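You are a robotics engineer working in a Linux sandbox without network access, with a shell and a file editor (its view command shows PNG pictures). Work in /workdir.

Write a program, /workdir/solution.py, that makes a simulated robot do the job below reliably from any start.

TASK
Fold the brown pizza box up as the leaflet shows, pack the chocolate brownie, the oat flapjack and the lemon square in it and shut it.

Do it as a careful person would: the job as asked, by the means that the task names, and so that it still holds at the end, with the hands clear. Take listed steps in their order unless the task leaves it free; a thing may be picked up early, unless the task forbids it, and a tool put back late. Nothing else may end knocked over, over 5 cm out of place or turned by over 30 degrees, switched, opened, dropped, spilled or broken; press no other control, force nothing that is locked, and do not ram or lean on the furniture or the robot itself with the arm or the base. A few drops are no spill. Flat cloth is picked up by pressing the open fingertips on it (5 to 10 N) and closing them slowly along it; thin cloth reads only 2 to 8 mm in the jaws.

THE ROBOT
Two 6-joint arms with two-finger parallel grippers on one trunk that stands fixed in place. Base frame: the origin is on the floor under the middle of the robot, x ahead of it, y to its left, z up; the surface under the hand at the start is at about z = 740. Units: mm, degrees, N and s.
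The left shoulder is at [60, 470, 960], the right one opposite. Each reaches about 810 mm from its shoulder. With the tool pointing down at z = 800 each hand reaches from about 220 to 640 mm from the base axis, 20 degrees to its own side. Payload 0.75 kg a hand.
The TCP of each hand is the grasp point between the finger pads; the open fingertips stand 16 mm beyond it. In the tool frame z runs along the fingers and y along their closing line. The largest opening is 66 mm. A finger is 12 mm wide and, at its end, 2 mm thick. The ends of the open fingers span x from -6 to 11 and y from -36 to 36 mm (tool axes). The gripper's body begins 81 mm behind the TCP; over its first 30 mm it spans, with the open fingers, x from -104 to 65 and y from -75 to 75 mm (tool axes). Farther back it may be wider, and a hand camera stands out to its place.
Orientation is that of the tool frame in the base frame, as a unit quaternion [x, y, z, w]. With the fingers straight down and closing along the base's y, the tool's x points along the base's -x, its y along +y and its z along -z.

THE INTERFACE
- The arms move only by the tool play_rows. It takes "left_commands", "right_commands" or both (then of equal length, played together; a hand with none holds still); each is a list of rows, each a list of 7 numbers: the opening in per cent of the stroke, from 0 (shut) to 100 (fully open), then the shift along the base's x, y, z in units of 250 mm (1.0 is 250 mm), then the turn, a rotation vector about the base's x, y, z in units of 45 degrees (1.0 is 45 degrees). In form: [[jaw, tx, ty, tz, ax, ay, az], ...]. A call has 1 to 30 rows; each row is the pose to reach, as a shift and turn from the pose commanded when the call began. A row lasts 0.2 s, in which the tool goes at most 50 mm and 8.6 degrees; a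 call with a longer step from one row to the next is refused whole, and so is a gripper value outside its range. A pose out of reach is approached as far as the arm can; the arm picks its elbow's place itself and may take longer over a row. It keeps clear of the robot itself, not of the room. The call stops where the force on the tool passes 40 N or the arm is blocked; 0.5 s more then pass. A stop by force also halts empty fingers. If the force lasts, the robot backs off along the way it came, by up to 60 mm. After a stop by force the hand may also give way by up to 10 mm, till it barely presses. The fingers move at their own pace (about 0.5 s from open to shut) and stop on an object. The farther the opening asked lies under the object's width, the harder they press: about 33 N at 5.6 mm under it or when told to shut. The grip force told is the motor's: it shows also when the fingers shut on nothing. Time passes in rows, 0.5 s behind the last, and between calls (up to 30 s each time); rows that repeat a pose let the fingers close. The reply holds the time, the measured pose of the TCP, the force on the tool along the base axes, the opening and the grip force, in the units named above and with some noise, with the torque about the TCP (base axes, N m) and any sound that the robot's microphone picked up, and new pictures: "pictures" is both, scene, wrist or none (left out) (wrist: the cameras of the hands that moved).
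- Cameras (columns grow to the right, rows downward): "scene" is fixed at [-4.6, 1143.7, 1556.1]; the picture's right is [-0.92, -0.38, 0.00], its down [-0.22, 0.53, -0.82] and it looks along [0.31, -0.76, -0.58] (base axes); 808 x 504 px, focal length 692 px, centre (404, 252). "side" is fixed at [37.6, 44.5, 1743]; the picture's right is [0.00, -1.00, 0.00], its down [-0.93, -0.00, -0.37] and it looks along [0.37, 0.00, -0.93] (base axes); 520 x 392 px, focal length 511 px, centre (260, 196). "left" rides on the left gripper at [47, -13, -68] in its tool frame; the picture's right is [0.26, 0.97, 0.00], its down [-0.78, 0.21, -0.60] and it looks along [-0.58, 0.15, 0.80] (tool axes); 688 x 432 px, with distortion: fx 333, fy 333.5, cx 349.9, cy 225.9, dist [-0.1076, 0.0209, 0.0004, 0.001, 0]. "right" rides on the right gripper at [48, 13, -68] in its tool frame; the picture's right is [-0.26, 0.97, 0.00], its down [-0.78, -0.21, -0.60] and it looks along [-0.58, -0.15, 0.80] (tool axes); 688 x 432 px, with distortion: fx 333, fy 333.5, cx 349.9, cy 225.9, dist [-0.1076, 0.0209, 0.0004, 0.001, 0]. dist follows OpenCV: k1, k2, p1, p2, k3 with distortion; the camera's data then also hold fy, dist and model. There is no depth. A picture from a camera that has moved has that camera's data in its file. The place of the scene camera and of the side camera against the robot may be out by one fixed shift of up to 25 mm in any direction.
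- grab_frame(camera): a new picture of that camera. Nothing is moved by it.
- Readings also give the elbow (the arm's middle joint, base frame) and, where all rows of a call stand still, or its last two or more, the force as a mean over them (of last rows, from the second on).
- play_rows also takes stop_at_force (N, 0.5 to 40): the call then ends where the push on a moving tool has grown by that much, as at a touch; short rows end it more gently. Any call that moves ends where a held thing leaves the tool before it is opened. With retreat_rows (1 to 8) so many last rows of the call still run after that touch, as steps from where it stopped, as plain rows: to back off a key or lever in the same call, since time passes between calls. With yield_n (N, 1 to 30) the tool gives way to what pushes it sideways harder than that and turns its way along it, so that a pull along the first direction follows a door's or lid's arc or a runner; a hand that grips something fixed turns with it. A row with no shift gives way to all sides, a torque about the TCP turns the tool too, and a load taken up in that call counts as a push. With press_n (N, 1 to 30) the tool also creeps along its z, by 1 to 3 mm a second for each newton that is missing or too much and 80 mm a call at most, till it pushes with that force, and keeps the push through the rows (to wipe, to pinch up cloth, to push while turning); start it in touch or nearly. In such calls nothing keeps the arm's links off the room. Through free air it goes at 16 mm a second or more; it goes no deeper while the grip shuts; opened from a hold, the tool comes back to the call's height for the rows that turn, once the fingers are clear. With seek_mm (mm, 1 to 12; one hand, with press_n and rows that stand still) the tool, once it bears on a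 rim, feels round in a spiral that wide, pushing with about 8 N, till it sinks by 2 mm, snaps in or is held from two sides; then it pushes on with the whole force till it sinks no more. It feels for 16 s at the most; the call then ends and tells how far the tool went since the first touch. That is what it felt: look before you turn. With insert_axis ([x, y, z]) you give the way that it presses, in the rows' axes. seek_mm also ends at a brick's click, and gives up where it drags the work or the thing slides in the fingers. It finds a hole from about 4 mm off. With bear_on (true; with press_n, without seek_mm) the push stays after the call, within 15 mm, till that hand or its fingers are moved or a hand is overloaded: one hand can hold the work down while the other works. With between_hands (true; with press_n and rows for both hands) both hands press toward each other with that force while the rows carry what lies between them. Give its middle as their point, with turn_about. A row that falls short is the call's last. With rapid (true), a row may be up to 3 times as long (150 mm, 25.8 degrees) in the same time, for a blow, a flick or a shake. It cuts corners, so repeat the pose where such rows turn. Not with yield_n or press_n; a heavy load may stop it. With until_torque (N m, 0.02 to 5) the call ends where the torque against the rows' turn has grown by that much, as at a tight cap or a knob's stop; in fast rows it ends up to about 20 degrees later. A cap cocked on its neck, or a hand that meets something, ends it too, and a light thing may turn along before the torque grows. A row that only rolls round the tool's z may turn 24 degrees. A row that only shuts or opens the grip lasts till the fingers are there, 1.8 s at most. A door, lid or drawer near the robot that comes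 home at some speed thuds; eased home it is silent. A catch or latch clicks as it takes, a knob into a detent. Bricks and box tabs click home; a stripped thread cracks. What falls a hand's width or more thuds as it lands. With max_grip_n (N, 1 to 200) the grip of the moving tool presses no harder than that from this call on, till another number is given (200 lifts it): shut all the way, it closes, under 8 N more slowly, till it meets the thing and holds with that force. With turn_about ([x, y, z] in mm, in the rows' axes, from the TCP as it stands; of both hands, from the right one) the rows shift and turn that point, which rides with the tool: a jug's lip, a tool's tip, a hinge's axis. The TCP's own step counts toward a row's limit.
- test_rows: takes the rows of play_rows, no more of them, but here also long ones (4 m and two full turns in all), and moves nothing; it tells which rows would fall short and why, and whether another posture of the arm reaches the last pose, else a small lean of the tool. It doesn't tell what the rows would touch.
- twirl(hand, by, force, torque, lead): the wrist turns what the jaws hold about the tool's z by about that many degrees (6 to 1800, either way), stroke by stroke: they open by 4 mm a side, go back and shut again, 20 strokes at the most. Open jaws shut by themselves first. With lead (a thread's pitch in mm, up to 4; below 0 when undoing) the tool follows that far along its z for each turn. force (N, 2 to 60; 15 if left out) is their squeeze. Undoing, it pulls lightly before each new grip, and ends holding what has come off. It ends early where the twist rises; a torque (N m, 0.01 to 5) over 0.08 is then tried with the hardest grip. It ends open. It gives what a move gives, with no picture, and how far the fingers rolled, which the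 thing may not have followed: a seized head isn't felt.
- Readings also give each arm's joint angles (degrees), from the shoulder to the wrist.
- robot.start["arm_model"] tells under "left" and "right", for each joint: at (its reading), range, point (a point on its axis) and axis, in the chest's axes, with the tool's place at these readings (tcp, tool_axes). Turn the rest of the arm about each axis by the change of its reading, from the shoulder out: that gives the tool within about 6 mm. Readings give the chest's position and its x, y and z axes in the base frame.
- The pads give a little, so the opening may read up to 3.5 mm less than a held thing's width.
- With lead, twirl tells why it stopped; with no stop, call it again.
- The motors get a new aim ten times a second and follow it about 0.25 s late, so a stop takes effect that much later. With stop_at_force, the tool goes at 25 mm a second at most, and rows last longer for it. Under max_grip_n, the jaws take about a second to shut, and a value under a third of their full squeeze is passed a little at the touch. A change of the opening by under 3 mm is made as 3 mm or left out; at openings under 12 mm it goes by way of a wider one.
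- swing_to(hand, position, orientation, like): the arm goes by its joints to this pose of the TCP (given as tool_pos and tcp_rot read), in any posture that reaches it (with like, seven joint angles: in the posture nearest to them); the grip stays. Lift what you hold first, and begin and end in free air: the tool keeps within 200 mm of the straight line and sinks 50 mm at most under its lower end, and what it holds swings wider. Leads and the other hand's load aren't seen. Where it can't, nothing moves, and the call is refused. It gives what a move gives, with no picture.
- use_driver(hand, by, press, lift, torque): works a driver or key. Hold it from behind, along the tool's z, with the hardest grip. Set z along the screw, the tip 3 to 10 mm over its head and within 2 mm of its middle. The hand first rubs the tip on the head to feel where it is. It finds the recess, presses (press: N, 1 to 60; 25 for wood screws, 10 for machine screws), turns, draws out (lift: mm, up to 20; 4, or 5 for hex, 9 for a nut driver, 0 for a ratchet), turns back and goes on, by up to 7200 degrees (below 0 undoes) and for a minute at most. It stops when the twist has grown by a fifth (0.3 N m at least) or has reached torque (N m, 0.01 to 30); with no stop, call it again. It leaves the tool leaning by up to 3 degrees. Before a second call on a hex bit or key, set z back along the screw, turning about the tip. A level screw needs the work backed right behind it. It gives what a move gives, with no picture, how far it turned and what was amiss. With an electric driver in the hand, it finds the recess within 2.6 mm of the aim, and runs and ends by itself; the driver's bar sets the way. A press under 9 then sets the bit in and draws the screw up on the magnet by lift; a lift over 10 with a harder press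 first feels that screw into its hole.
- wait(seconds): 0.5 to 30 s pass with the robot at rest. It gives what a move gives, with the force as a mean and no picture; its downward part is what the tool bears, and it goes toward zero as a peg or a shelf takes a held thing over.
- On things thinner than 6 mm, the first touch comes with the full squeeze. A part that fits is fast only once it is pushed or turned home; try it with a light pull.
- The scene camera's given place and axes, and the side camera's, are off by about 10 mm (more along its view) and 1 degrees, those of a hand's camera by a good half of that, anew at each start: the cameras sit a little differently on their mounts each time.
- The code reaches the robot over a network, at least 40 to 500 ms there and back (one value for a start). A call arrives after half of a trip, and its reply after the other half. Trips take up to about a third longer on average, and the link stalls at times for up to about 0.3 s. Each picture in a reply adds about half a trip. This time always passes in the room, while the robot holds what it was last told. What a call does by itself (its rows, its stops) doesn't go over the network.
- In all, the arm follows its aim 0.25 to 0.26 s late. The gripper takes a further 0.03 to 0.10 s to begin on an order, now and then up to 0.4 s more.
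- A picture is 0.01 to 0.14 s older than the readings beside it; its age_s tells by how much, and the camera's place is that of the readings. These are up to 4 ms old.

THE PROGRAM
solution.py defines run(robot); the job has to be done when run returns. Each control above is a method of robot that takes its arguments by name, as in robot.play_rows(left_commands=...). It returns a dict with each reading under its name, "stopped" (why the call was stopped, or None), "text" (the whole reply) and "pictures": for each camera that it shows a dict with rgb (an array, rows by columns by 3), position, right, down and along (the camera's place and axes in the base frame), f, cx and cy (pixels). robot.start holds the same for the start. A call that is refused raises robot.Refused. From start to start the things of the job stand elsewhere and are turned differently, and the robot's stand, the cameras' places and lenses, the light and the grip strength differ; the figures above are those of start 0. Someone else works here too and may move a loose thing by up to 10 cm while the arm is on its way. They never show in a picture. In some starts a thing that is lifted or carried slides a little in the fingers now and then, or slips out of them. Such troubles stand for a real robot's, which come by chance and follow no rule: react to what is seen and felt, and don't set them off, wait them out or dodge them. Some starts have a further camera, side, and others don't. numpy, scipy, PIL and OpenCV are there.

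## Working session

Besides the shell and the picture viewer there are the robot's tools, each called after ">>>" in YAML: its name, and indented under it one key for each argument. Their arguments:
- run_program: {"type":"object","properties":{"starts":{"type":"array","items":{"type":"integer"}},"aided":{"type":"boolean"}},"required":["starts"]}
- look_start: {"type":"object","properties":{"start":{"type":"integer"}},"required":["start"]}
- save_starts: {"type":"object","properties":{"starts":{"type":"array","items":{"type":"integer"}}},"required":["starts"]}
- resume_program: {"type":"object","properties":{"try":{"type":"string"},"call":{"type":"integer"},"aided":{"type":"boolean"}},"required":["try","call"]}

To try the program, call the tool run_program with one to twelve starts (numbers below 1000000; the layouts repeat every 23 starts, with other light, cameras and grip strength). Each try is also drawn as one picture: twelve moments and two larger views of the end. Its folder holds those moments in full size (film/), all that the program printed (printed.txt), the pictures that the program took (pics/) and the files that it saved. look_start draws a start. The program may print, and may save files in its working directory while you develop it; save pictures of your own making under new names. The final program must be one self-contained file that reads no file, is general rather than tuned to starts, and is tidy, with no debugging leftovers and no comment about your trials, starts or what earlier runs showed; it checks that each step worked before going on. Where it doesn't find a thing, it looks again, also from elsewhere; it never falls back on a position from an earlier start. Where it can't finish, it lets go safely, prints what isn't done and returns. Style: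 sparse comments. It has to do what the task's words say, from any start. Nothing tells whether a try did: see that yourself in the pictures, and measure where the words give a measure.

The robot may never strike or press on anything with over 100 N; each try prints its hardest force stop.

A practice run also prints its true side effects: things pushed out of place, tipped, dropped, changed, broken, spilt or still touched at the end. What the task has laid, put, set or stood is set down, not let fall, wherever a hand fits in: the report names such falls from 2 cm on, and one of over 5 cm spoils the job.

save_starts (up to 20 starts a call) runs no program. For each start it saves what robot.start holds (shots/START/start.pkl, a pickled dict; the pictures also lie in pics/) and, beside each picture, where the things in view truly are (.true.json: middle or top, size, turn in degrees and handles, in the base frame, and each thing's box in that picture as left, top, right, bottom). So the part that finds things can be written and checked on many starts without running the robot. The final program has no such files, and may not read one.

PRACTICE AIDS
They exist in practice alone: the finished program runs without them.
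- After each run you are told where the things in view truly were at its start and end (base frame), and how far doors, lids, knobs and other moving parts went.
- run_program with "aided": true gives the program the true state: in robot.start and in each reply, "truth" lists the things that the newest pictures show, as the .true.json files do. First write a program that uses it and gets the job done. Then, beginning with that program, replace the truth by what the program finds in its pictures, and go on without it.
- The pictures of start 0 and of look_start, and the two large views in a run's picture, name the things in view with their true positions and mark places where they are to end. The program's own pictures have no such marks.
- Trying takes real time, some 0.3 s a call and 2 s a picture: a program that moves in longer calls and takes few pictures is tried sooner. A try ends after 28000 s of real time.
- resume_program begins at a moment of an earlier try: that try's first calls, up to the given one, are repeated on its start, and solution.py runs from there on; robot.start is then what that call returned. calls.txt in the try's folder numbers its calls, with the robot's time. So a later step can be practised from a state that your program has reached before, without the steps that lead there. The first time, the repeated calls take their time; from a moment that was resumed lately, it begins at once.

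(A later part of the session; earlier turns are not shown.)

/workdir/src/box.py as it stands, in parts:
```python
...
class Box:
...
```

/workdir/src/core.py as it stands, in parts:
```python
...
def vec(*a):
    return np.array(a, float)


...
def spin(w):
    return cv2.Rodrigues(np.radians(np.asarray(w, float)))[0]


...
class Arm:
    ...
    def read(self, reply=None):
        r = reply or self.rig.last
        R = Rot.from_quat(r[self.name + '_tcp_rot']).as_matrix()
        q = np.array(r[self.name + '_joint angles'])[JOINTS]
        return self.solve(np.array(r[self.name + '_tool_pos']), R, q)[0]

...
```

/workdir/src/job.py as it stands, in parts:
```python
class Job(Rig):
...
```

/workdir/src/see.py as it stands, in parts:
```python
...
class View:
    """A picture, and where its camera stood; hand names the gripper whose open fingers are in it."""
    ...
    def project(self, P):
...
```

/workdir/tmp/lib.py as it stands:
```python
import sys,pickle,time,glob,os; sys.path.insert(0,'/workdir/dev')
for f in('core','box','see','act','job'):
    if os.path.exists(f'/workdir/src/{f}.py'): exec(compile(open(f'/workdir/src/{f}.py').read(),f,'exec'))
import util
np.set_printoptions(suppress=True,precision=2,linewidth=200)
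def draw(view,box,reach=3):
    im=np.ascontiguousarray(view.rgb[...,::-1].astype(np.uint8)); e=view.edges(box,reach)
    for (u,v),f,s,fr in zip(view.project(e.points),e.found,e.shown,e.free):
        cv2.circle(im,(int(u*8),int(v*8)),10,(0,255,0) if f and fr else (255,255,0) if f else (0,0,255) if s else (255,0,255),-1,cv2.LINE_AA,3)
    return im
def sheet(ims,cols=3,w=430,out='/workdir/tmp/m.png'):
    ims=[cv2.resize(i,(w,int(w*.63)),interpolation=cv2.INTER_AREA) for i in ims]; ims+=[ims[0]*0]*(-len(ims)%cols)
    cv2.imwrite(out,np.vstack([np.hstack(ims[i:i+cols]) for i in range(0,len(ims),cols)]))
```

>>> run_program:
  starts: [1,7,13]
  aided: true

```text
start 1: the program ran to its end; ended at 147 s after 60 calls; force stops 0; side effects: none; picture: runs/069_start1/film.png
truly, at the start (base frame, mm): brown pizza box middle [517.0, 308.0, 741.0], turned -8.0 degrees; chocolate brownie middle [443.0, -53.0, 758.0], turned -121.0 degrees; brown pizza box inside top [517.0, 309.0, 743.0], turned -8.0 degrees; oat flapjack middle [507.0, -101.0, 757.0], turned -131.0 degrees; lemon square middle [571.0, -149.0, 757.0], turned -124.0 degrees; white serving board middle [507.0, -101.0, 744.0], turned -127.0 degrees; brown pizza box left front ear middle [393.0, 210.0, 741.0], turned to -0.0 degrees (shut 90.0, open 0.0); brown pizza box left side middle [410.0, 323.0, 741.0], turned to 0.0 degrees (shut 90.0, open 0.0); brown pizza box front wall middle [500.0, 196.0, 741.0], turned to -0.0 degrees (shut 90.0, open 0.0); brown pizza box wall top middle [496.0, 168.0, 741.0], turned to -0.0 degrees (shut 90.0, open 0.0); brown pizza box inner wall middle [492.0, 142.0, 741.0], turned to 0.0 degrees (shut 90.0, open 0.0); brown pizza box left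 back ear middle [426.0, 435.0, 741.0], turned to 0.0 degrees (shut 90.0, open 0.0); brown pizza box back wall middle [533.0, 420.0, 741.0], turned to -0.0 degrees (shut 90.0, open 0.0); brown pizza box right front ear middle [607.0, 178.0, 741.0], turned to -0.0 degrees (shut 90.0, open 0.0); brown pizza box right side middle [624.0, 292.0, 741.0], turned to 0.0 degrees (shut 90.0, open 0.0); brown pizza box left lid wing middle [452.0, 544.0, 741.0], turned to 0.0 degrees (shut 90.0, open 0.0)
truly, at the end (base frame, mm): brown pizza box middle [517.0, 308.0, 741.0], turned -8.0 degrees; chocolate brownie middle [443.0, -53.0, 758.0], turned -121.0 degrees; brown pizza box inside top [517.0, 309.0, 743.0], turned -8.0 degrees; oat flapjack middle [507.0, -101.0, 757.0], turned -131.0 degrees; lemon square middle [571.0, -149.0, 757.0], turned -124.0 degrees; brown pizza box left side middle [410.0, 323.0, 741.0], turned to 0.0 degrees (shut 90.0, open 0.0); brown pizza box left back ear middle [426.0, 435.0, 741.0], turned to 0.0 degrees (shut 90.0, open 0.0); brown pizza box left front ear middle [393.0, 210.0, 741.0], turned to -0.0 degrees (shut 90.0, open 0.0); brown pizza box back wall middle [533.0, 420.0, 741.0], turned to -0.0 degrees (shut 90.0, open 0.0); brown pizza box left lid wing middle [452.0, 544.0, 741.0], turned to 0.0 degrees (shut 90.0, open 0.0); brown pizza box front wall middle [500.0, 196.0, 741.0], turned to -0.0 degrees (shut 90.0, open 0.0); brown pizza box lid middle [549.0, 526.0, 741.0], turned to 0.0 degrees (shut 90.0, open 0.0); brown pizza box wall top middle [496.0, 168.0, 741.0], turned to -0.0 degrees (shut 90.0, open 0.0); brown pizza box inner wall middle [492.0, 142.0, 741.0], turned to 0.0 degrees (shut 90.0, open 0.0);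 brown pizza box right side middle [624.0, 292.0, 741.0], turned to 0.0 degrees (shut 90.0, open 0.0); brown pizza box right back ear middle [640.0, 403.0, 741.0], turned to 0.0 degrees (shut 90.0, open 0.0)
truly, parts that move: brown pizza box left front ear turns from 90 (shut) to 0 (open) degrees: -0 at the start, -0 to -0 on the way, -0 at the end; brown pizza box left side turns from 90 (shut) to 0 (open) degrees: 0 at the start, 0 to 0 on the way, 0 at the end; brown pizza box front wall turns from 90 (shut) to 0 (open) degrees: -0 at the start, -0 to -0 on the way, -0 at the end; brown pizza box wall top turns from 90 (shut) to 0 (open) degrees: -0 at the start, -0 to -0 on the way, -0 at the end; brown pizza box inner wall turns from 90 (shut) to 0 (open) degrees: 0 at the start, 0 to 0 on the way, 0 at the end; brown pizza box left back ear turns from 90 (shut) to 0 (open) degrees: 0 at the start, 0 to 0 on the way, 0 at the end; brown pizza box back wall turns from 90 (shut) to 0 (open) degrees: -0 at the start, -0 to -0 on the way, -0 at the end; brown pizza box right front ear turns from 90 (shut) to 0 (open) degrees: -0 at the start, -0 to -0 on the way, -0 at the end
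60 cal [14, 3] 1.0 [ 1.1  0.   0.3 -0.4 -1.  -2.8 -1.9  0.4  1.2] [ 0.2 -0.5 -0.3 -2.5  0.3 -1.5  1.9 -0.4 -0.1]
60 cal [15, 11] 1.0 [ 0.1  0.   0.3 -0.3 -1.  -2.8  2.2 -1.2  1.3] [ 1.6  0.7 -0.6 -5.  -1.4  0.3 -2.2  1.2  1. ]
60 == survey box 520,307,-8

start 7: the program ran to its end; ended at 114 s after 60 calls; force stops 0; side effects: none; picture: runs/069_start7/film.png
truly, at the start (base frame, mm): brown pizza box middle [518.0, 336.0, 741.0], turned -17.0 degrees; chocolate brownie middle [519.0, -2.0, 758.0], turned 121.0 degrees; brown pizza box inside top [518.0, 337.0, 743.0], turned -17.0 degrees; oat flapjack middle [446.0, -35.0, 757.0], turned 111.0 degrees; lemon square middle [373.0, -69.0, 757.0], turned 118.0 degrees; brown pizza box left front ear middle [381.0, 257.0, 741.0], turned to -0.0 degrees (shut 90.0, open 0.0); white serving board middle [446.0, -35.0, 744.0], turned 115.0 degrees; brown pizza box wall top middle [476.0, 201.0, 741.0], turned to -0.0 degrees (shut 90.0, open 0.0); brown pizza box inner wall middle [468.0, 175.0, 741.0], turned to 0.0 degrees (shut 90.0, open 0.0); brown pizza box front wall middle [484.0, 227.0, 741.0], turned to -0.0 degrees (shut 90.0, open 0.0); brown pizza box left side middle [414.0, 367.0, 741.0], turned to 0.0 degrees (shut 90.0, open 0.0); brown pizza box right front ear middle [587.0, 194.0, 741.0], turned to -0.0 degrees (shut 90.0, open 0.0); brown pizza box left back ear middle [448.0, 475.0, 741.0], turned to 0.0 degrees (shut 90.0, open 0.0); brown pizza box right side middle [621.0, 304.0, 741.0], turned to 0.0 degrees (shut 90.0, open 0.0); brown pizza box back wall middle [551.0, 444.0, 741.0], turned to -0.0 degrees (shut 90.0, open 0.0)
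truly, at the end (base frame, mm): brown pizza box middle [518.0, 336.0, 741.0], turned -17.0 degrees; chocolate brownie middle [519.0, -2.0, 758.0], turned 121.0 degrees; brown pizza box inside top [518.0, 337.0, 743.0], turned -17.0 degrees; oat flapjack middle [446.0, -35.0, 757.0], turned 111.0 degrees; lemon square middle [373.0, -69.0, 757.0], turned 118.0 degrees; brown pizza box left side middle [414.0, 367.0, 741.0], turned to 0.0 degrees (shut 90.0, open 0.0); brown pizza box left front ear middle [381.0, 257.0, 741.0], turned to -0.0 degrees (shut 90.0, open 0.0); brown pizza box left back ear middle [448.0, 475.0, 741.0], turned to 0.0 degrees (shut 90.0, open 0.0); brown pizza box front wall middle [484.0, 227.0, 741.0], turned to -0.0 degrees (shut 90.0, open 0.0); brown pizza box wall top middle [476.0, 201.0, 741.0], turned to -0.0 degrees (shut 90.0, open 0.0); brown pizza box back wall middle [551.0, 444.0, 741.0], turned to -0.0 degrees (shut 90.0, open 0.0); brown pizza box inner wall middle [468.0, 175.0, 741.0], turned to 0.0 degrees (shut 90.0, open 0.0); brown pizza box left lid wing middle [490.0, 579.0, 741.0], turned to 0.0 degrees (shut 90.0, open 0.0); brown pizza box right side middle [621.0, 304.0, 741.0], turned to 0.0 degrees (shut 90.0, open 0.0); brown pizza box lid middle [583.0, 547.0, 741.0], turned to 0.0 degrees (shut 90.0, open 0.0); brown pizza box right front ear middle [587.0, 194.0, 741.0], turned to -0.0 degrees (shut 90.0, open 0.0)
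truly, parts that move: brown pizza box left front ear turns from 90 (shut) to 0 (open) degrees: -0 at the start, -0 to -0 on the way, -0 at the end; brown pizza box wall top turns from 90 (shut) to 0 (open) degrees: -0 at the start, -0 to -0 on the way, -0 at the end; brown pizza box inner wall turns from 90 (shut) to 0 (open) degrees: 0 at the start, 0 to 0 on the way, 0 at the end; brown pizza box front wall turns from 90 (shut) to 0 (open) degrees: -0 at the start, -0 to -0 on the way, -0 at the end; brown pizza box left side turns from 90 (shut) to 0 (open) degrees: 0 at the start, 0 to 0 on the way, 0 at the end; brown pizza box right front ear turns from 90 (shut) to 0 (open) degrees: -0 at the start, -0 to -0 on the way, -0 at the end; brown pizza box left back ear turns from 90 (shut) to 0 (open) degrees: 0 at the start, 0 to 0 on the way, 0 at the end; brown pizza box right side turns from 90 (shut) to 0 (open) degrees: 0 at the start, 0 to 0 on the way, 0 at the end
60 cal [9, 6] 1.0 [-0.7  0.4 -0.3  3.3 -0.7 -0.6  1.7  1.2  1. ] [-0.6 -0.3  0.3  0.7 -0.1 -2.6 -1.7 -1.2 -0.5]
60 cal [15, 9] 1.0 [-0.8  0.1 -0.1  3.4 -0.9 -0.7  0.6  1.3  0.8] [-0.4 -0.4  0.3  0.7 -0.  -2.6 -0.6 -1.3 -1.4]
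60 == survey box 521,333,-17

start 13: the program ran to its end; ended at 147 s after 60 calls; force stops 0; side effects: none; picture: runs/069_start13/film.png
truly, at the start (base frame, mm): brown pizza box middle [450.0, 52.0, 741.0], turned 17.0 degrees; chocolate brownie middle [497.0, -303.0, 758.0], turned -35.0 degrees; brown pizza box inside top [450.0, 54.0, 743.0], turned 17.0 degrees; oat flapjack middle [549.0, -242.0, 757.0], turned -45.0 degrees; lemon square middle [601.0, -182.0, 757.0], turned -38.0 degrees; brown pizza box left side middle [347.0, 20.0, 741.0], turned to 0.0 degrees (shut 90.0, open 0.0); brown pizza box left back ear middle [314.0, 128.0, 741.0], turned to 0.0 degrees (shut 90.0, open 0.0); brown pizza box left front ear middle [380.0, -90.0, 741.0], turned to -0.0 degrees (shut 90.0, open 0.0); brown pizza box back wall middle [417.0, 160.0, 741.0], turned to -0.0 degrees (shut 90.0, open 0.0); brown pizza box left lid wing middle [290.0, 238.0, 741.0], turned to 0.0 degrees (shut 90.0, open 0.0); brown pizza box front wall middle [483.0, -56.0, 741.0], turned to -0.0 degrees (shut 90.0, open 0.0); brown pizza box inner wall middle [499.0, -108.0, 741.0], turned to 0.0 degrees (shut 90.0, open 0.0); brown pizza box wall top middle [491.0, -83.0, 741.0], turned to -0.0 degrees (shut 90.0, open 0.0); brown pizza box lid middle [385.0, 264.0, 741.0], turned to -0.0 degrees (shut 90.0, open 0.0); brown pizza box right side middle [553.0, 84.0, 741.0], turned to 0.0 degrees (shut 90.0, open 0.0); white serving board middle [549.0, -242.0, 744.0], turned -41.0 degrees
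truly, at the end (base frame, mm): brown pizza box middle [450.0, 52.0, 741.0], turned 17.0 degrees; chocolate brownie middle [497.0, -303.0, 758.0], turned -35.0 degrees; brown pizza box inside top [450.0, 54.0, 743.0], turned 17.0 degrees; oat flapjack middle [549.0, -242.0, 757.0], turned -45.0 degrees; lemon square middle [601.0, -182.0, 757.0], turned -38.0 degrees; brown pizza box lid flap middle [355.0, 362.0, 741.0], turned to 0.0 degrees (shut 90.0, open 0.0); brown pizza box lid middle [385.0, 264.0, 741.0], turned to -0.0 degrees (shut 90.0, open 0.0); brown pizza box left lid wing middle [290.0, 238.0, 741.0], turned to 0.0 degrees (shut 90.0, open 0.0); brown pizza box right lid wing middle [478.0, 295.0, 741.0], turned to 0.0 degrees (shut 90.0, open 0.0); brown pizza box back wall middle [417.0, 160.0, 741.0], turned to -0.0 degrees (shut 90.0, open 0.0); white serving board middle [549.0, -242.0, 744.0], turned -41.0 degrees; brown pizza box left back ear middle [314.0, 128.0, 741.0], turned to 0.0 degrees (shut 90.0, open 0.0); brown pizza box right back ear middle [520.0, 191.0, 741.0], turned to 0.0 degrees (shut 90.0, open 0.0); brown pizza box left front ear middle [380.0, -90.0, 741.0], turned to -0.0 degrees (shut 90.0, open 0.0); brown pizza box inner wall middle [499.0, -108.0, 741.0], turned to 0.0 degrees (shut 90.0, open 0.0); brown pizza box wall top middle [491.0, -83.0, 741.0], turned to -0.0 degrees (shut 90.0, open 0.0)
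truly, parts that move: brown pizza box left side turns from 90 (shut) to 0 (open) degrees: 0 at the start, 0 to 0 on the way, 0 at the end; brown pizza box left back ear turns from 90 (shut) to 0 (open) degrees: 0 at the start, 0 to 0 on the way, 0 at the end; brown pizza box left front ear turns from 90 (shut) to 0 (open) degrees: -0 at the start, -0 to -0 on the way, -0 at the end; brown pizza box back wall turns from 90 (shut) to 0 (open) degrees: -0 at the start, -0 to -0 on the way, -0 at the end; brown pizza box left lid wing turns from 90 (shut) to 0 (open) degrees: 0 at the start, 0 to 0 on the way, 0 at the end; brown pizza box front wall turns from 90 (shut) to 0 (open) degrees: -0 at the start, -0 to -0 on the way, -0 at the end; brown pizza box inner wall turns from 90 (shut) to 0 (open) degrees: 0 at the start, 0 to 0 on the way, 0 at the end; brown pizza box wall top turns from 90 (shut) to 0 (open) degrees: -0 at the start, -0 to -0 on the way, -0 at the end
60 cal [6, 5] 1.0 [ 1.1  0.1 -0.  -3.8 -2.5  3.2 -2.6  0.9  0.9] [-0.4 -0.   0.1  3.  -2.4 -3.9  2.6 -0.9  0.5]
60 cal [15, 11] 1.0 [ 0.8  0.3  0.1 -4.  -2.8  3.1 -3.2 -0.7  0.9] [-0.6 -0.  -0.1  3.  -2.3 -4.3  3.2  0.7  0.4]
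60 == survey box 458,58,17
```

```bash
cd /workdir; ls runs/069_start1; cat >> tmp/lib.py <<'E'
class Fake: pass
def load(run,stage='survey'):
    d=glob.glob(f'/workdir/runs/{run}*')[0]; L=pickle.load(open(d+'/log.pkl','rb')); s=pickle.load(open(d+f'/state_{stage}.pkl','rb'))
    j=Job.__new__(Job); j.last=L[0]; vars(j).update(s['st']); j.box=Box(*s['box']); j.arms=j.left,j.right=Arm.__new__(Arm),Arm.__new__(Arm)
    for a,x in zip(j.arms,s['arms']): vars(a).update(x); a.rig=j
    return j,L
E
cat > tmp/t4.py <<'E'
exec(open('/workdir/tmp/lib.py').read())
ims=[]
for run in('069_start1/','069_start7','069_start13'):
    j,L=load(run)
    for a in j.arms:
        P=[r['pictures'][a.name] for r in L[1:] if a.name in r.get('pictures',{})]
        m=np.percentile([p['rgb'].max(2) for p in P],80,axis=0).astype(np.uint8); print(a.error[9:])
        v=View(P[0],a.mount[0]+a.error[9:12],spin(a.error[12:])@a.mount[1])
        for s in(-1,1):
            uv=v.project(np.array([(x,s*y,16) for x in(-2.5,9.5) for y in(33,35)])); c=v.project(vec(3.5,s*34,16)[None])[0].round().astype(int)
            im=cv2.cvtColor(cv2.resize(m[c[1]-35:c[1]+35,c[0]-35:c[0]+35],None,fx=3,fy=3,interpolation=cv2.INTER_CUBIC),cv2.COLOR_GRAY2BGR)
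            for u in uv: cv2.circle(im,tuple(((u-c+35.5)*3-.5).round().astype(int)),2,(0,0,255),-1)
            ims.append(im)
cv2.imwrite('/workdir/tmp/m.png',np.vstack([np.hstack(ims[i:i+4]) for i in range(0,12,4)]))
E
python3 tmp/t4.py
```

```text
calls.txt
detail.txt
film
film.png
log.pkl
pics
printed.txt
solution.py
state_survey.pklTraceback (most recent call last):
  File "/workdir/tmp/t4.py", line 4, in <module>
    j,L=load(run)
        ~~~~^^^^^
  File "<string>", line 16, in load
FileNotFoundError: [Errno 2] No such file or directory: '/workdir/runs/069_start1/film/log.pkl'
```

View /workdir/tmp/m.png

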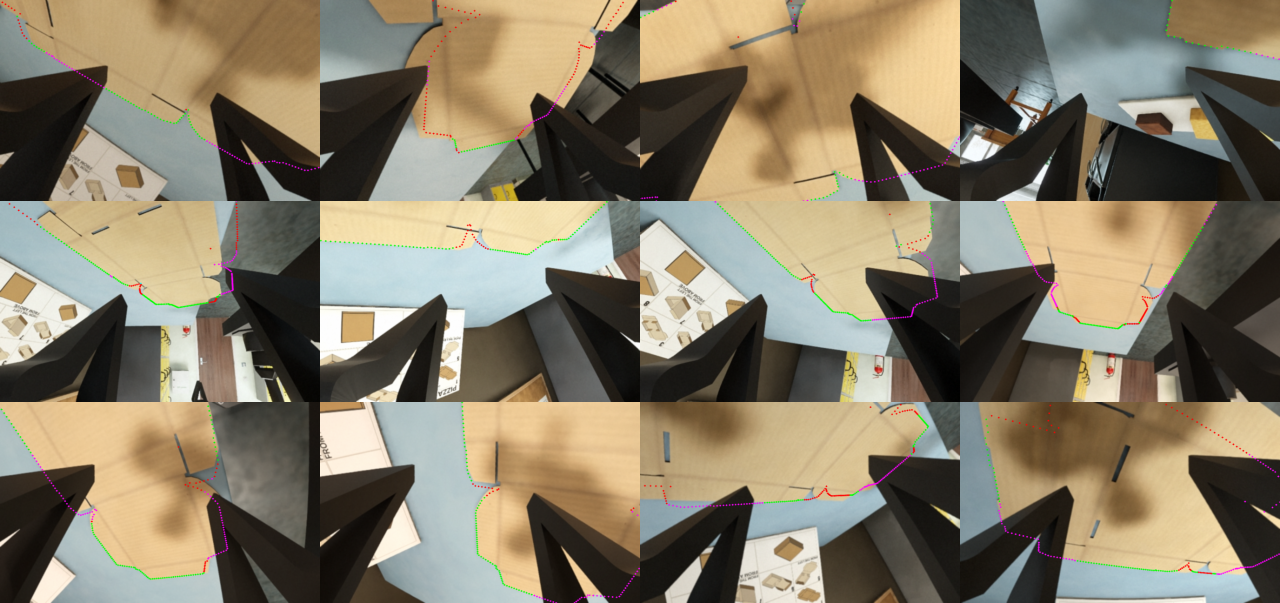

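```bash
cd /workdir; ls; wc -l src/*.py dev/act.py exp/* tmp/*.py; cat mk.py; cat src/core.py
```

```text
__pycache__
dev
exp
mk.py
pics
runs
shots
solution.py
src
start0
tmp
    0 src/act.py
  122 src/box.py
  288 src/core.py
   72 src/dbg.py
   38 src/job.py
  176 src/see.py
  313 dev/act.py
    3 exp/a.py
   22 tmp/col.py
   19 tmp/lib.py
    6 tmp/q.py
   22 tmp/stiff.py
    7 tmp/t1.py
   30 tmp/t2.py
   16 tmp/t3.py
   14 tmp/t4.py
 1148 total
import sys,pickle,py_compile,glob
# mk.py EXP [RUN STAGE]
s=''.join(open(f'/workdir/src/{f}.py').read() for f in('core','box','see','act','job'))
if sys.argv[1]!='final':
    s+=open('/workdir/src/dbg.py').read()
    if len(sys.argv)>2:
        f=glob.glob(f'/workdir/runs/{sys.argv[2]}*/**/state_{sys.argv[3]}.pkl',recursive=True)[0]; blob=open(f,'rb').read()
        import zlib,base64
        s+=f'import zlib,base64\nBLOB=zlib.decompress(base64.b64decode({base64.b64encode(zlib.compress(blob))!r}))\n'
        import pickletools; print(f,'call',[a for o,a,p in pickletools.genops(blob) if o.name.startswith('BININT')][0])
    s+=open(f'/workdir/exp/{sys.argv[1]}.py').read()
open('/workdir/solution.py','w').write(s); py_compile.compile('/workdir/solution.py',doraise=True)
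import re
from collections import namedtuple

import numpy as np
import cv2
from scipy.optimize import least_squares
from scipy.spatial.transform import Rotation as Rot

X, Y, Z = np.eye(3)
ORIGIN = np.zeros(3)
TABLE = 740.0
JOINTS = [0, 1, 3, 4, 5, 6]
STIFF = np.array([1.2, 4.6, 6.0, 1.2, 2.0, 0.5])


class Trouble(Exception):
    pass


def vec(*a):
    return np.array(a, float)


def unit(v):
    return np.asarray(v, float) / np.linalg.norm(v)


def spin(w):
    return cv2.Rodrigues(np.radians(np.asarray(w, float)))[0]


def turn(axis, deg):
    return spin(unit(axis) * deg)


def rotvec(R):
    return Rot.from_matrix(R).as_rotvec(degrees=True)


def frame(z, y):
    z = unit(z)
    y = unit(y - z * (y @ z))
    return np.c_[np.cross(y, z), y, z]


class Arm:
    def __init__(self, rig, name):
        self.rig, self.name = rig, name
        start = rig.robot.start
        m = start['arm_model'][name]
        chest = vec(0, 0, round(start['chest position'][2], -1))
        self.q0 = np.array(m['at'])[JOINTS]
        self.range = np.array(m['range'])[JOINTS]
        self.points = np.array(m['point'])[JOINTS] + chest
        self.axes = np.array([unit(a) for a in np.array(m['axis'])[JOINTS]])
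        self.p0 = np.array(m['tcp']) + chest
        self.R0 = Rot.from_matrix(np.array(m['tool_axes']).T).as_matrix()
        R = Rot.from_quat(start[name + '_tcp_rot']).as_matrix()
        eye, axes = camera_pose(start['pictures'][name])
        self.mount = (eye - start[name + '_tool_pos']) @ R, R.T @ axes
        self.error = np.zeros(15)
        self.jaw, self.laden = 66.0, False
        self.slip = np.zeros(6)
        self.push = np.zeros(3)
        self.cmd = self.q = None

    @property
    def offset(self):
        return self.error[:6]

    @property
    def shift(self):
        return self.error[6:9]

    def camera(self, q, error):
        """The camera's true pose, given the errors of the joints, of the shoulder's place and of the camera's mount."""
        p, R, _, _ = self.chain(q + error[:6])
        return p + error[6:9] + R @ (self.mount[0] + error[9:12]), R @ spin(error[12:]) @ self.mount[1]

    def chain(self, q):
        R, t = np.eye(3), np.zeros(3)
        P, A = np.zeros((6, 3)), np.zeros((6, 3))
        for i in range(6):
            P[i], A[i] = R @ self.points[i] + t, R @ self.axes[i]
            Q = spin(A[i] * (q[i] - self.q0[i]))
            R, t = Q @ R, Q @ (t - P[i]) + P[i]
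        return R @ self.p0 + t, R @ self.R0, P, A

    def solve(self, p, R, q):
        q = np.array(q, float)
        for _ in range(30):
            p1, R1, P, A = self.chain(q)
            e = np.r_[p - p1, 3.5 * rotvec(R @ R1.T)]
            if np.abs(e).max() < 0.02:
                break
            J = np.r_[np.cross(A, p1 - P).T * np.pi / 180, 3.5 * A.T]
            d = J.T @ np.linalg.solve(J @ J.T + 0.002 * np.eye(6), e)
            q = np.clip(q + d * min(1, 25 / np.abs(d).max()), *self.range.T)
        return q, np.linalg.norm(e)

    def read(self, reply=None):
        r = reply or self.rig.last
        R = Rot.from_quat(r[self.name + '_tcp_rot']).as_matrix()
        q = np.array(r[self.name + '_joint angles'])[JOINTS]
        return self.solve(np.array(r[self.name + '_tool_pos']), R, q)[0]

    def pose(self):
        p, R, _, _ = self.chain(self.read() + self.offset)
        return p + self.shift, R

    def at(self, point):
        p, R = self.pose()
        return p + R @ point

    def width(self):
        return self.rig.last[self.name + '_grip_width']

    def squeeze(self):
        return self.rig.last[self.name + '_grasp_force']

    def lead(self, q, slip, push):
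        """How far the motors' aims must lie beyond the joints, against weight, friction and a push."""
        p, R, P, A = self.chain(q)
        mass = p - 110 * R[:, 2]
        sag = np.zeros(6)
        sag[1] = (np.cross(A[1], mass - P[1])[2] + np.cross(A[1], P[2] - P[1])[2]) / 800
        sag[2] = np.cross(A[2], mass - P[2])[2] / 600
        friction = vec(0.14, 0.05 + 0.75 * abs(sag[1]), 0.37, 0.2, 0.2, 0.17)
        return sag + friction * slip + self.strain(q, push)

    def strain(self, q, push):
        p, R, P, A = self.chain(q)
        return np.cross(A, p + 16 * R[:, 2] - P) @ push / 1000 / STIFF

    def sync(self):
        """Makes the commanded pose a known one."""
        p, R, _, _ = self.chain(self.read())
        p = p + 8 * Z
        self.rig.note(self.rig.robot.swing_to(hand=self.name, position=list(p), orientation=list(Rot.from_matrix(R).as_quat())))
        self.cmd, self.q = (p, R), self.read() + self.offset
        self.slip, self.push = np.zeros(6), np.zeros(3)

    def aim(self, point=ORIGIN):
        p, R, _, _ = self.chain(self.q)
        return p + self.shift + R @ point, R

    def posture(self, p, R):
        """The joints for a pose, with the elbow up and the wrist not flipped; None if there are none."""
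        p = p - self.shift
        d = p - 200 * R[:, 2] - self.points[1]
        if np.linalg.norm(d) > 603:
            return None
        q = vec(-np.degrees(np.arctan2(d[1], d[0])), 20, 70, 0, 70, 0)
        S = self.chain(q)[1].T @ R
        q[5] = (np.degrees(np.arctan2(S[0, 1] - S[1, 0], S[0, 0] + S[1, 1])) + 180) % 360 - 180
        q, miss = self.solve(p, R, q)
        return q if miss < 0.5 and q[4] > 0 else None

    def ease(self, poses):
        """The least room, in degrees, that the joints have along these poses; below 0 if the arm can't follow."""
        q = self.posture(*poses[0])
        if q is None:
            return -1
        room = 90
        for p, R in poses:
            q1, miss = self.solve(p - self.shift, R, q)
            if miss > 0.5 or np.abs(q1 - q).max() > 70:
                return -1
            q = q1
            room = min(room, *(q - self.range[:, 0] - 3), *(self.range[:, 1] - q - 3), 2 * q[4] - 16)
        return room

    def go(self, p, R, point=ORIGIN, jaw=None, **options):
        """Goes by the joints, through free air."""
        q = self.posture(p - R @ point, R)
        if q is None:
            raise Trouble(f'the {self.name} hand cannot reach {p.round()}')
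        n = int(np.abs((q - self.q) / (4, 4, 5, 7, 6, 7.5)).max()) + 2
        steps = [(self.q + (q - self.q) * t, ORIGIN, self.jaw if jaw is None else jaw) for t in np.arange(1, n + 1) / n]
        return self.follow(steps, **options)

    def move(self, *goals, speed=35.0, rate=7.0, point=ORIGIN, push=ORIGIN, jaw=None, rest=0, **options):
        """Takes a point of the tool along true poses (p, R[, push[, jaw]]); speed and rate count per row."""
        (p, R), f, q = self.aim(point), self.push, self.q
        jaw = self.jaw if jaw is None else jaw
        steps = []
        for goal in goals:
            p1, R1 = goal[0], R if goal[1] is None else goal[1]
            f1 = goal[2] if len(goal) > 2 else push
            j0, jaw = jaw, goal[3] if len(goal) > 3 else jaw
            w = rotvec(R1 @ R.T)
            n = int(np.ceil(max(1e-3, np.linalg.norm(p1 - p) / speed, np.linalg.norm(w) / rate, np.linalg.norm(f1 - f) / 3)))
            for t in np.arange(1, n + 1) / n:
                Rt = spin(w * t) @ R
                q, miss = self.solve(p + (p1 - p) * t - Rt @ point - self.shift, Rt, q)
                if miss > 2:
                    raise Trouble(f'the {self.name} hand cannot reach {p1.round()}')
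                steps.append((q, f + (f1 - f) * t, j0 + (jaw - j0) * t))
            p, R, f = p1, R1, f1
        return self.follow(steps + steps[-1:] * rest, **options)

    def follow(self, steps, **options):
        poses = []
        for q, push, jaw in steps:
            self.slip = np.clip(self.slip + (q - self.q + self.strain(q, push - self.push)) / 0.15, -1, 1)
            self.q, self.push = q, push
            poses.append((*self.chain(q - self.offset + self.lead(q, self.slip, self.push))[:2], jaw))
        return self.play(poses, **options)

    def play(self, poses, pictures='none', **options):
        p, R = self.cmd
        rows = []
        for p1, R1, jaw in poses:
            w = rotvec(R1 @ R.T)
            n = int(np.ceil(max(1e-3, np.linalg.norm(p1 - p) / 49, np.linalg.norm(w) / 8.4)))
            rows += [(p + (p1 - p) * k / n, spin(w * k / n) @ R, jaw) for k in range(1, n + 1)]
            p, R = p1, R1
        while rows:
            p, R = self.cmd
            part = rows[:30]
            commands = [[float(np.clip(j / 0.66, 0, 100)), *((a - p) / 250), *(rotvec(B @ R.T) / 45)] for a, B, j in part]
            reply = self.rig.note(self.rig.robot.play_rows(
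                **{self.name + '_commands': commands}, pictures=pictures if len(rows) <= 30 else 'none', **options))
            self.cmd, self.jaw, stop = part[-1][:2], part[-1][2], reply['stopped']
            if stop:
                self.other().restore()
            if stop and 'left the tool' in stop and not self.laden:
                self.cmd = self.chain(self.read())[:2]
                return self.play(rows[int(re.search(r'row (\d+)', stop)[1]) - 1:], pictures, **options)
            short = [v for k, v in reply.items() if 'out of reach' in k]
            if stop or short:
                self.cmd, self.q, self.push = self.chain(self.read())[:2], self.read() + self.offset, ORIGIN
                raise Trouble(f'the {self.name} hand was stopped: {stop or short[0]}')
            rows = rows[30:]
        return reply

    def facing(self, p, toward=0, aside=0, roll=0):
        """The tool at p, tipped toward its shoulder and aside; at no roll the camera is on the shoulder's side."""
        out = unit((p - self.points[1]) * (1, 1, 0))
        across = np.cross(Z, out)
        return spin(aside * out - toward * across) @ frame(-Z, across) @ turn(Z, roll)

    def snap(self):
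        reply = self.grip(66, rows=1, pictures='wrist')
        return self.read(), reply['pictures'][self.name]

    def view(self, shot=None):
        q, picture = shot or self.snap()
        return View(picture, *self.camera(q, self.error), self.name)

    def gaze(self, target, R, height):
        """Brings the camera to where the target shows between the fingers, or as near to there as the arm gets."""
        ray = R @ self.mount[1] @ vec(0, -0.25, 1)
        ideal = target + ray * height / min(ray[2], -0.6) - R @ self.mount[0]
        ideal[2] = max(ideal[2], TABLE + height - 90)
        home = vec(380, 0.55 * self.points[1][1], ideal[2])
        for t in np.arange(0, 1.01, 0.1):
            p = ideal + t * (home - ideal)
            if 310 < p[0] < 570 and self.ease([(p, R)]) > 0:
                self.go(p, R, jaw=66)
                return True
        return False

    def park(self):
        p = vec(340, 0.8 * self.points[1][1], TABLE + 280)
        self.go(p, self.facing(p), jaw=66)

    def other(self):
        return self.rig.left if self is self.rig.right else self.rig.right

    def restore(self):
        """A stop makes both hands' commanded poses the measured ones; this takes up the former one again."""
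        aim, self.cmd = self.cmd, self.chain(self.read())[:2]
        self.play([(*aim, self.jaw)])

    def grip(self, jaw, rows=2, **options):
        return self.play([(*self.cmd, jaw)] * rows, **options)


class Rig:
    def __init__(self, robot):
        self.robot, self.last = robot, robot.start
        self.arms = self.left, self.right = Arm(self, 'left'), Arm(self, 'right')

    def note(self, reply):
        if 'left_tool_pos' in reply:
            self.last = reply
        return reply
```

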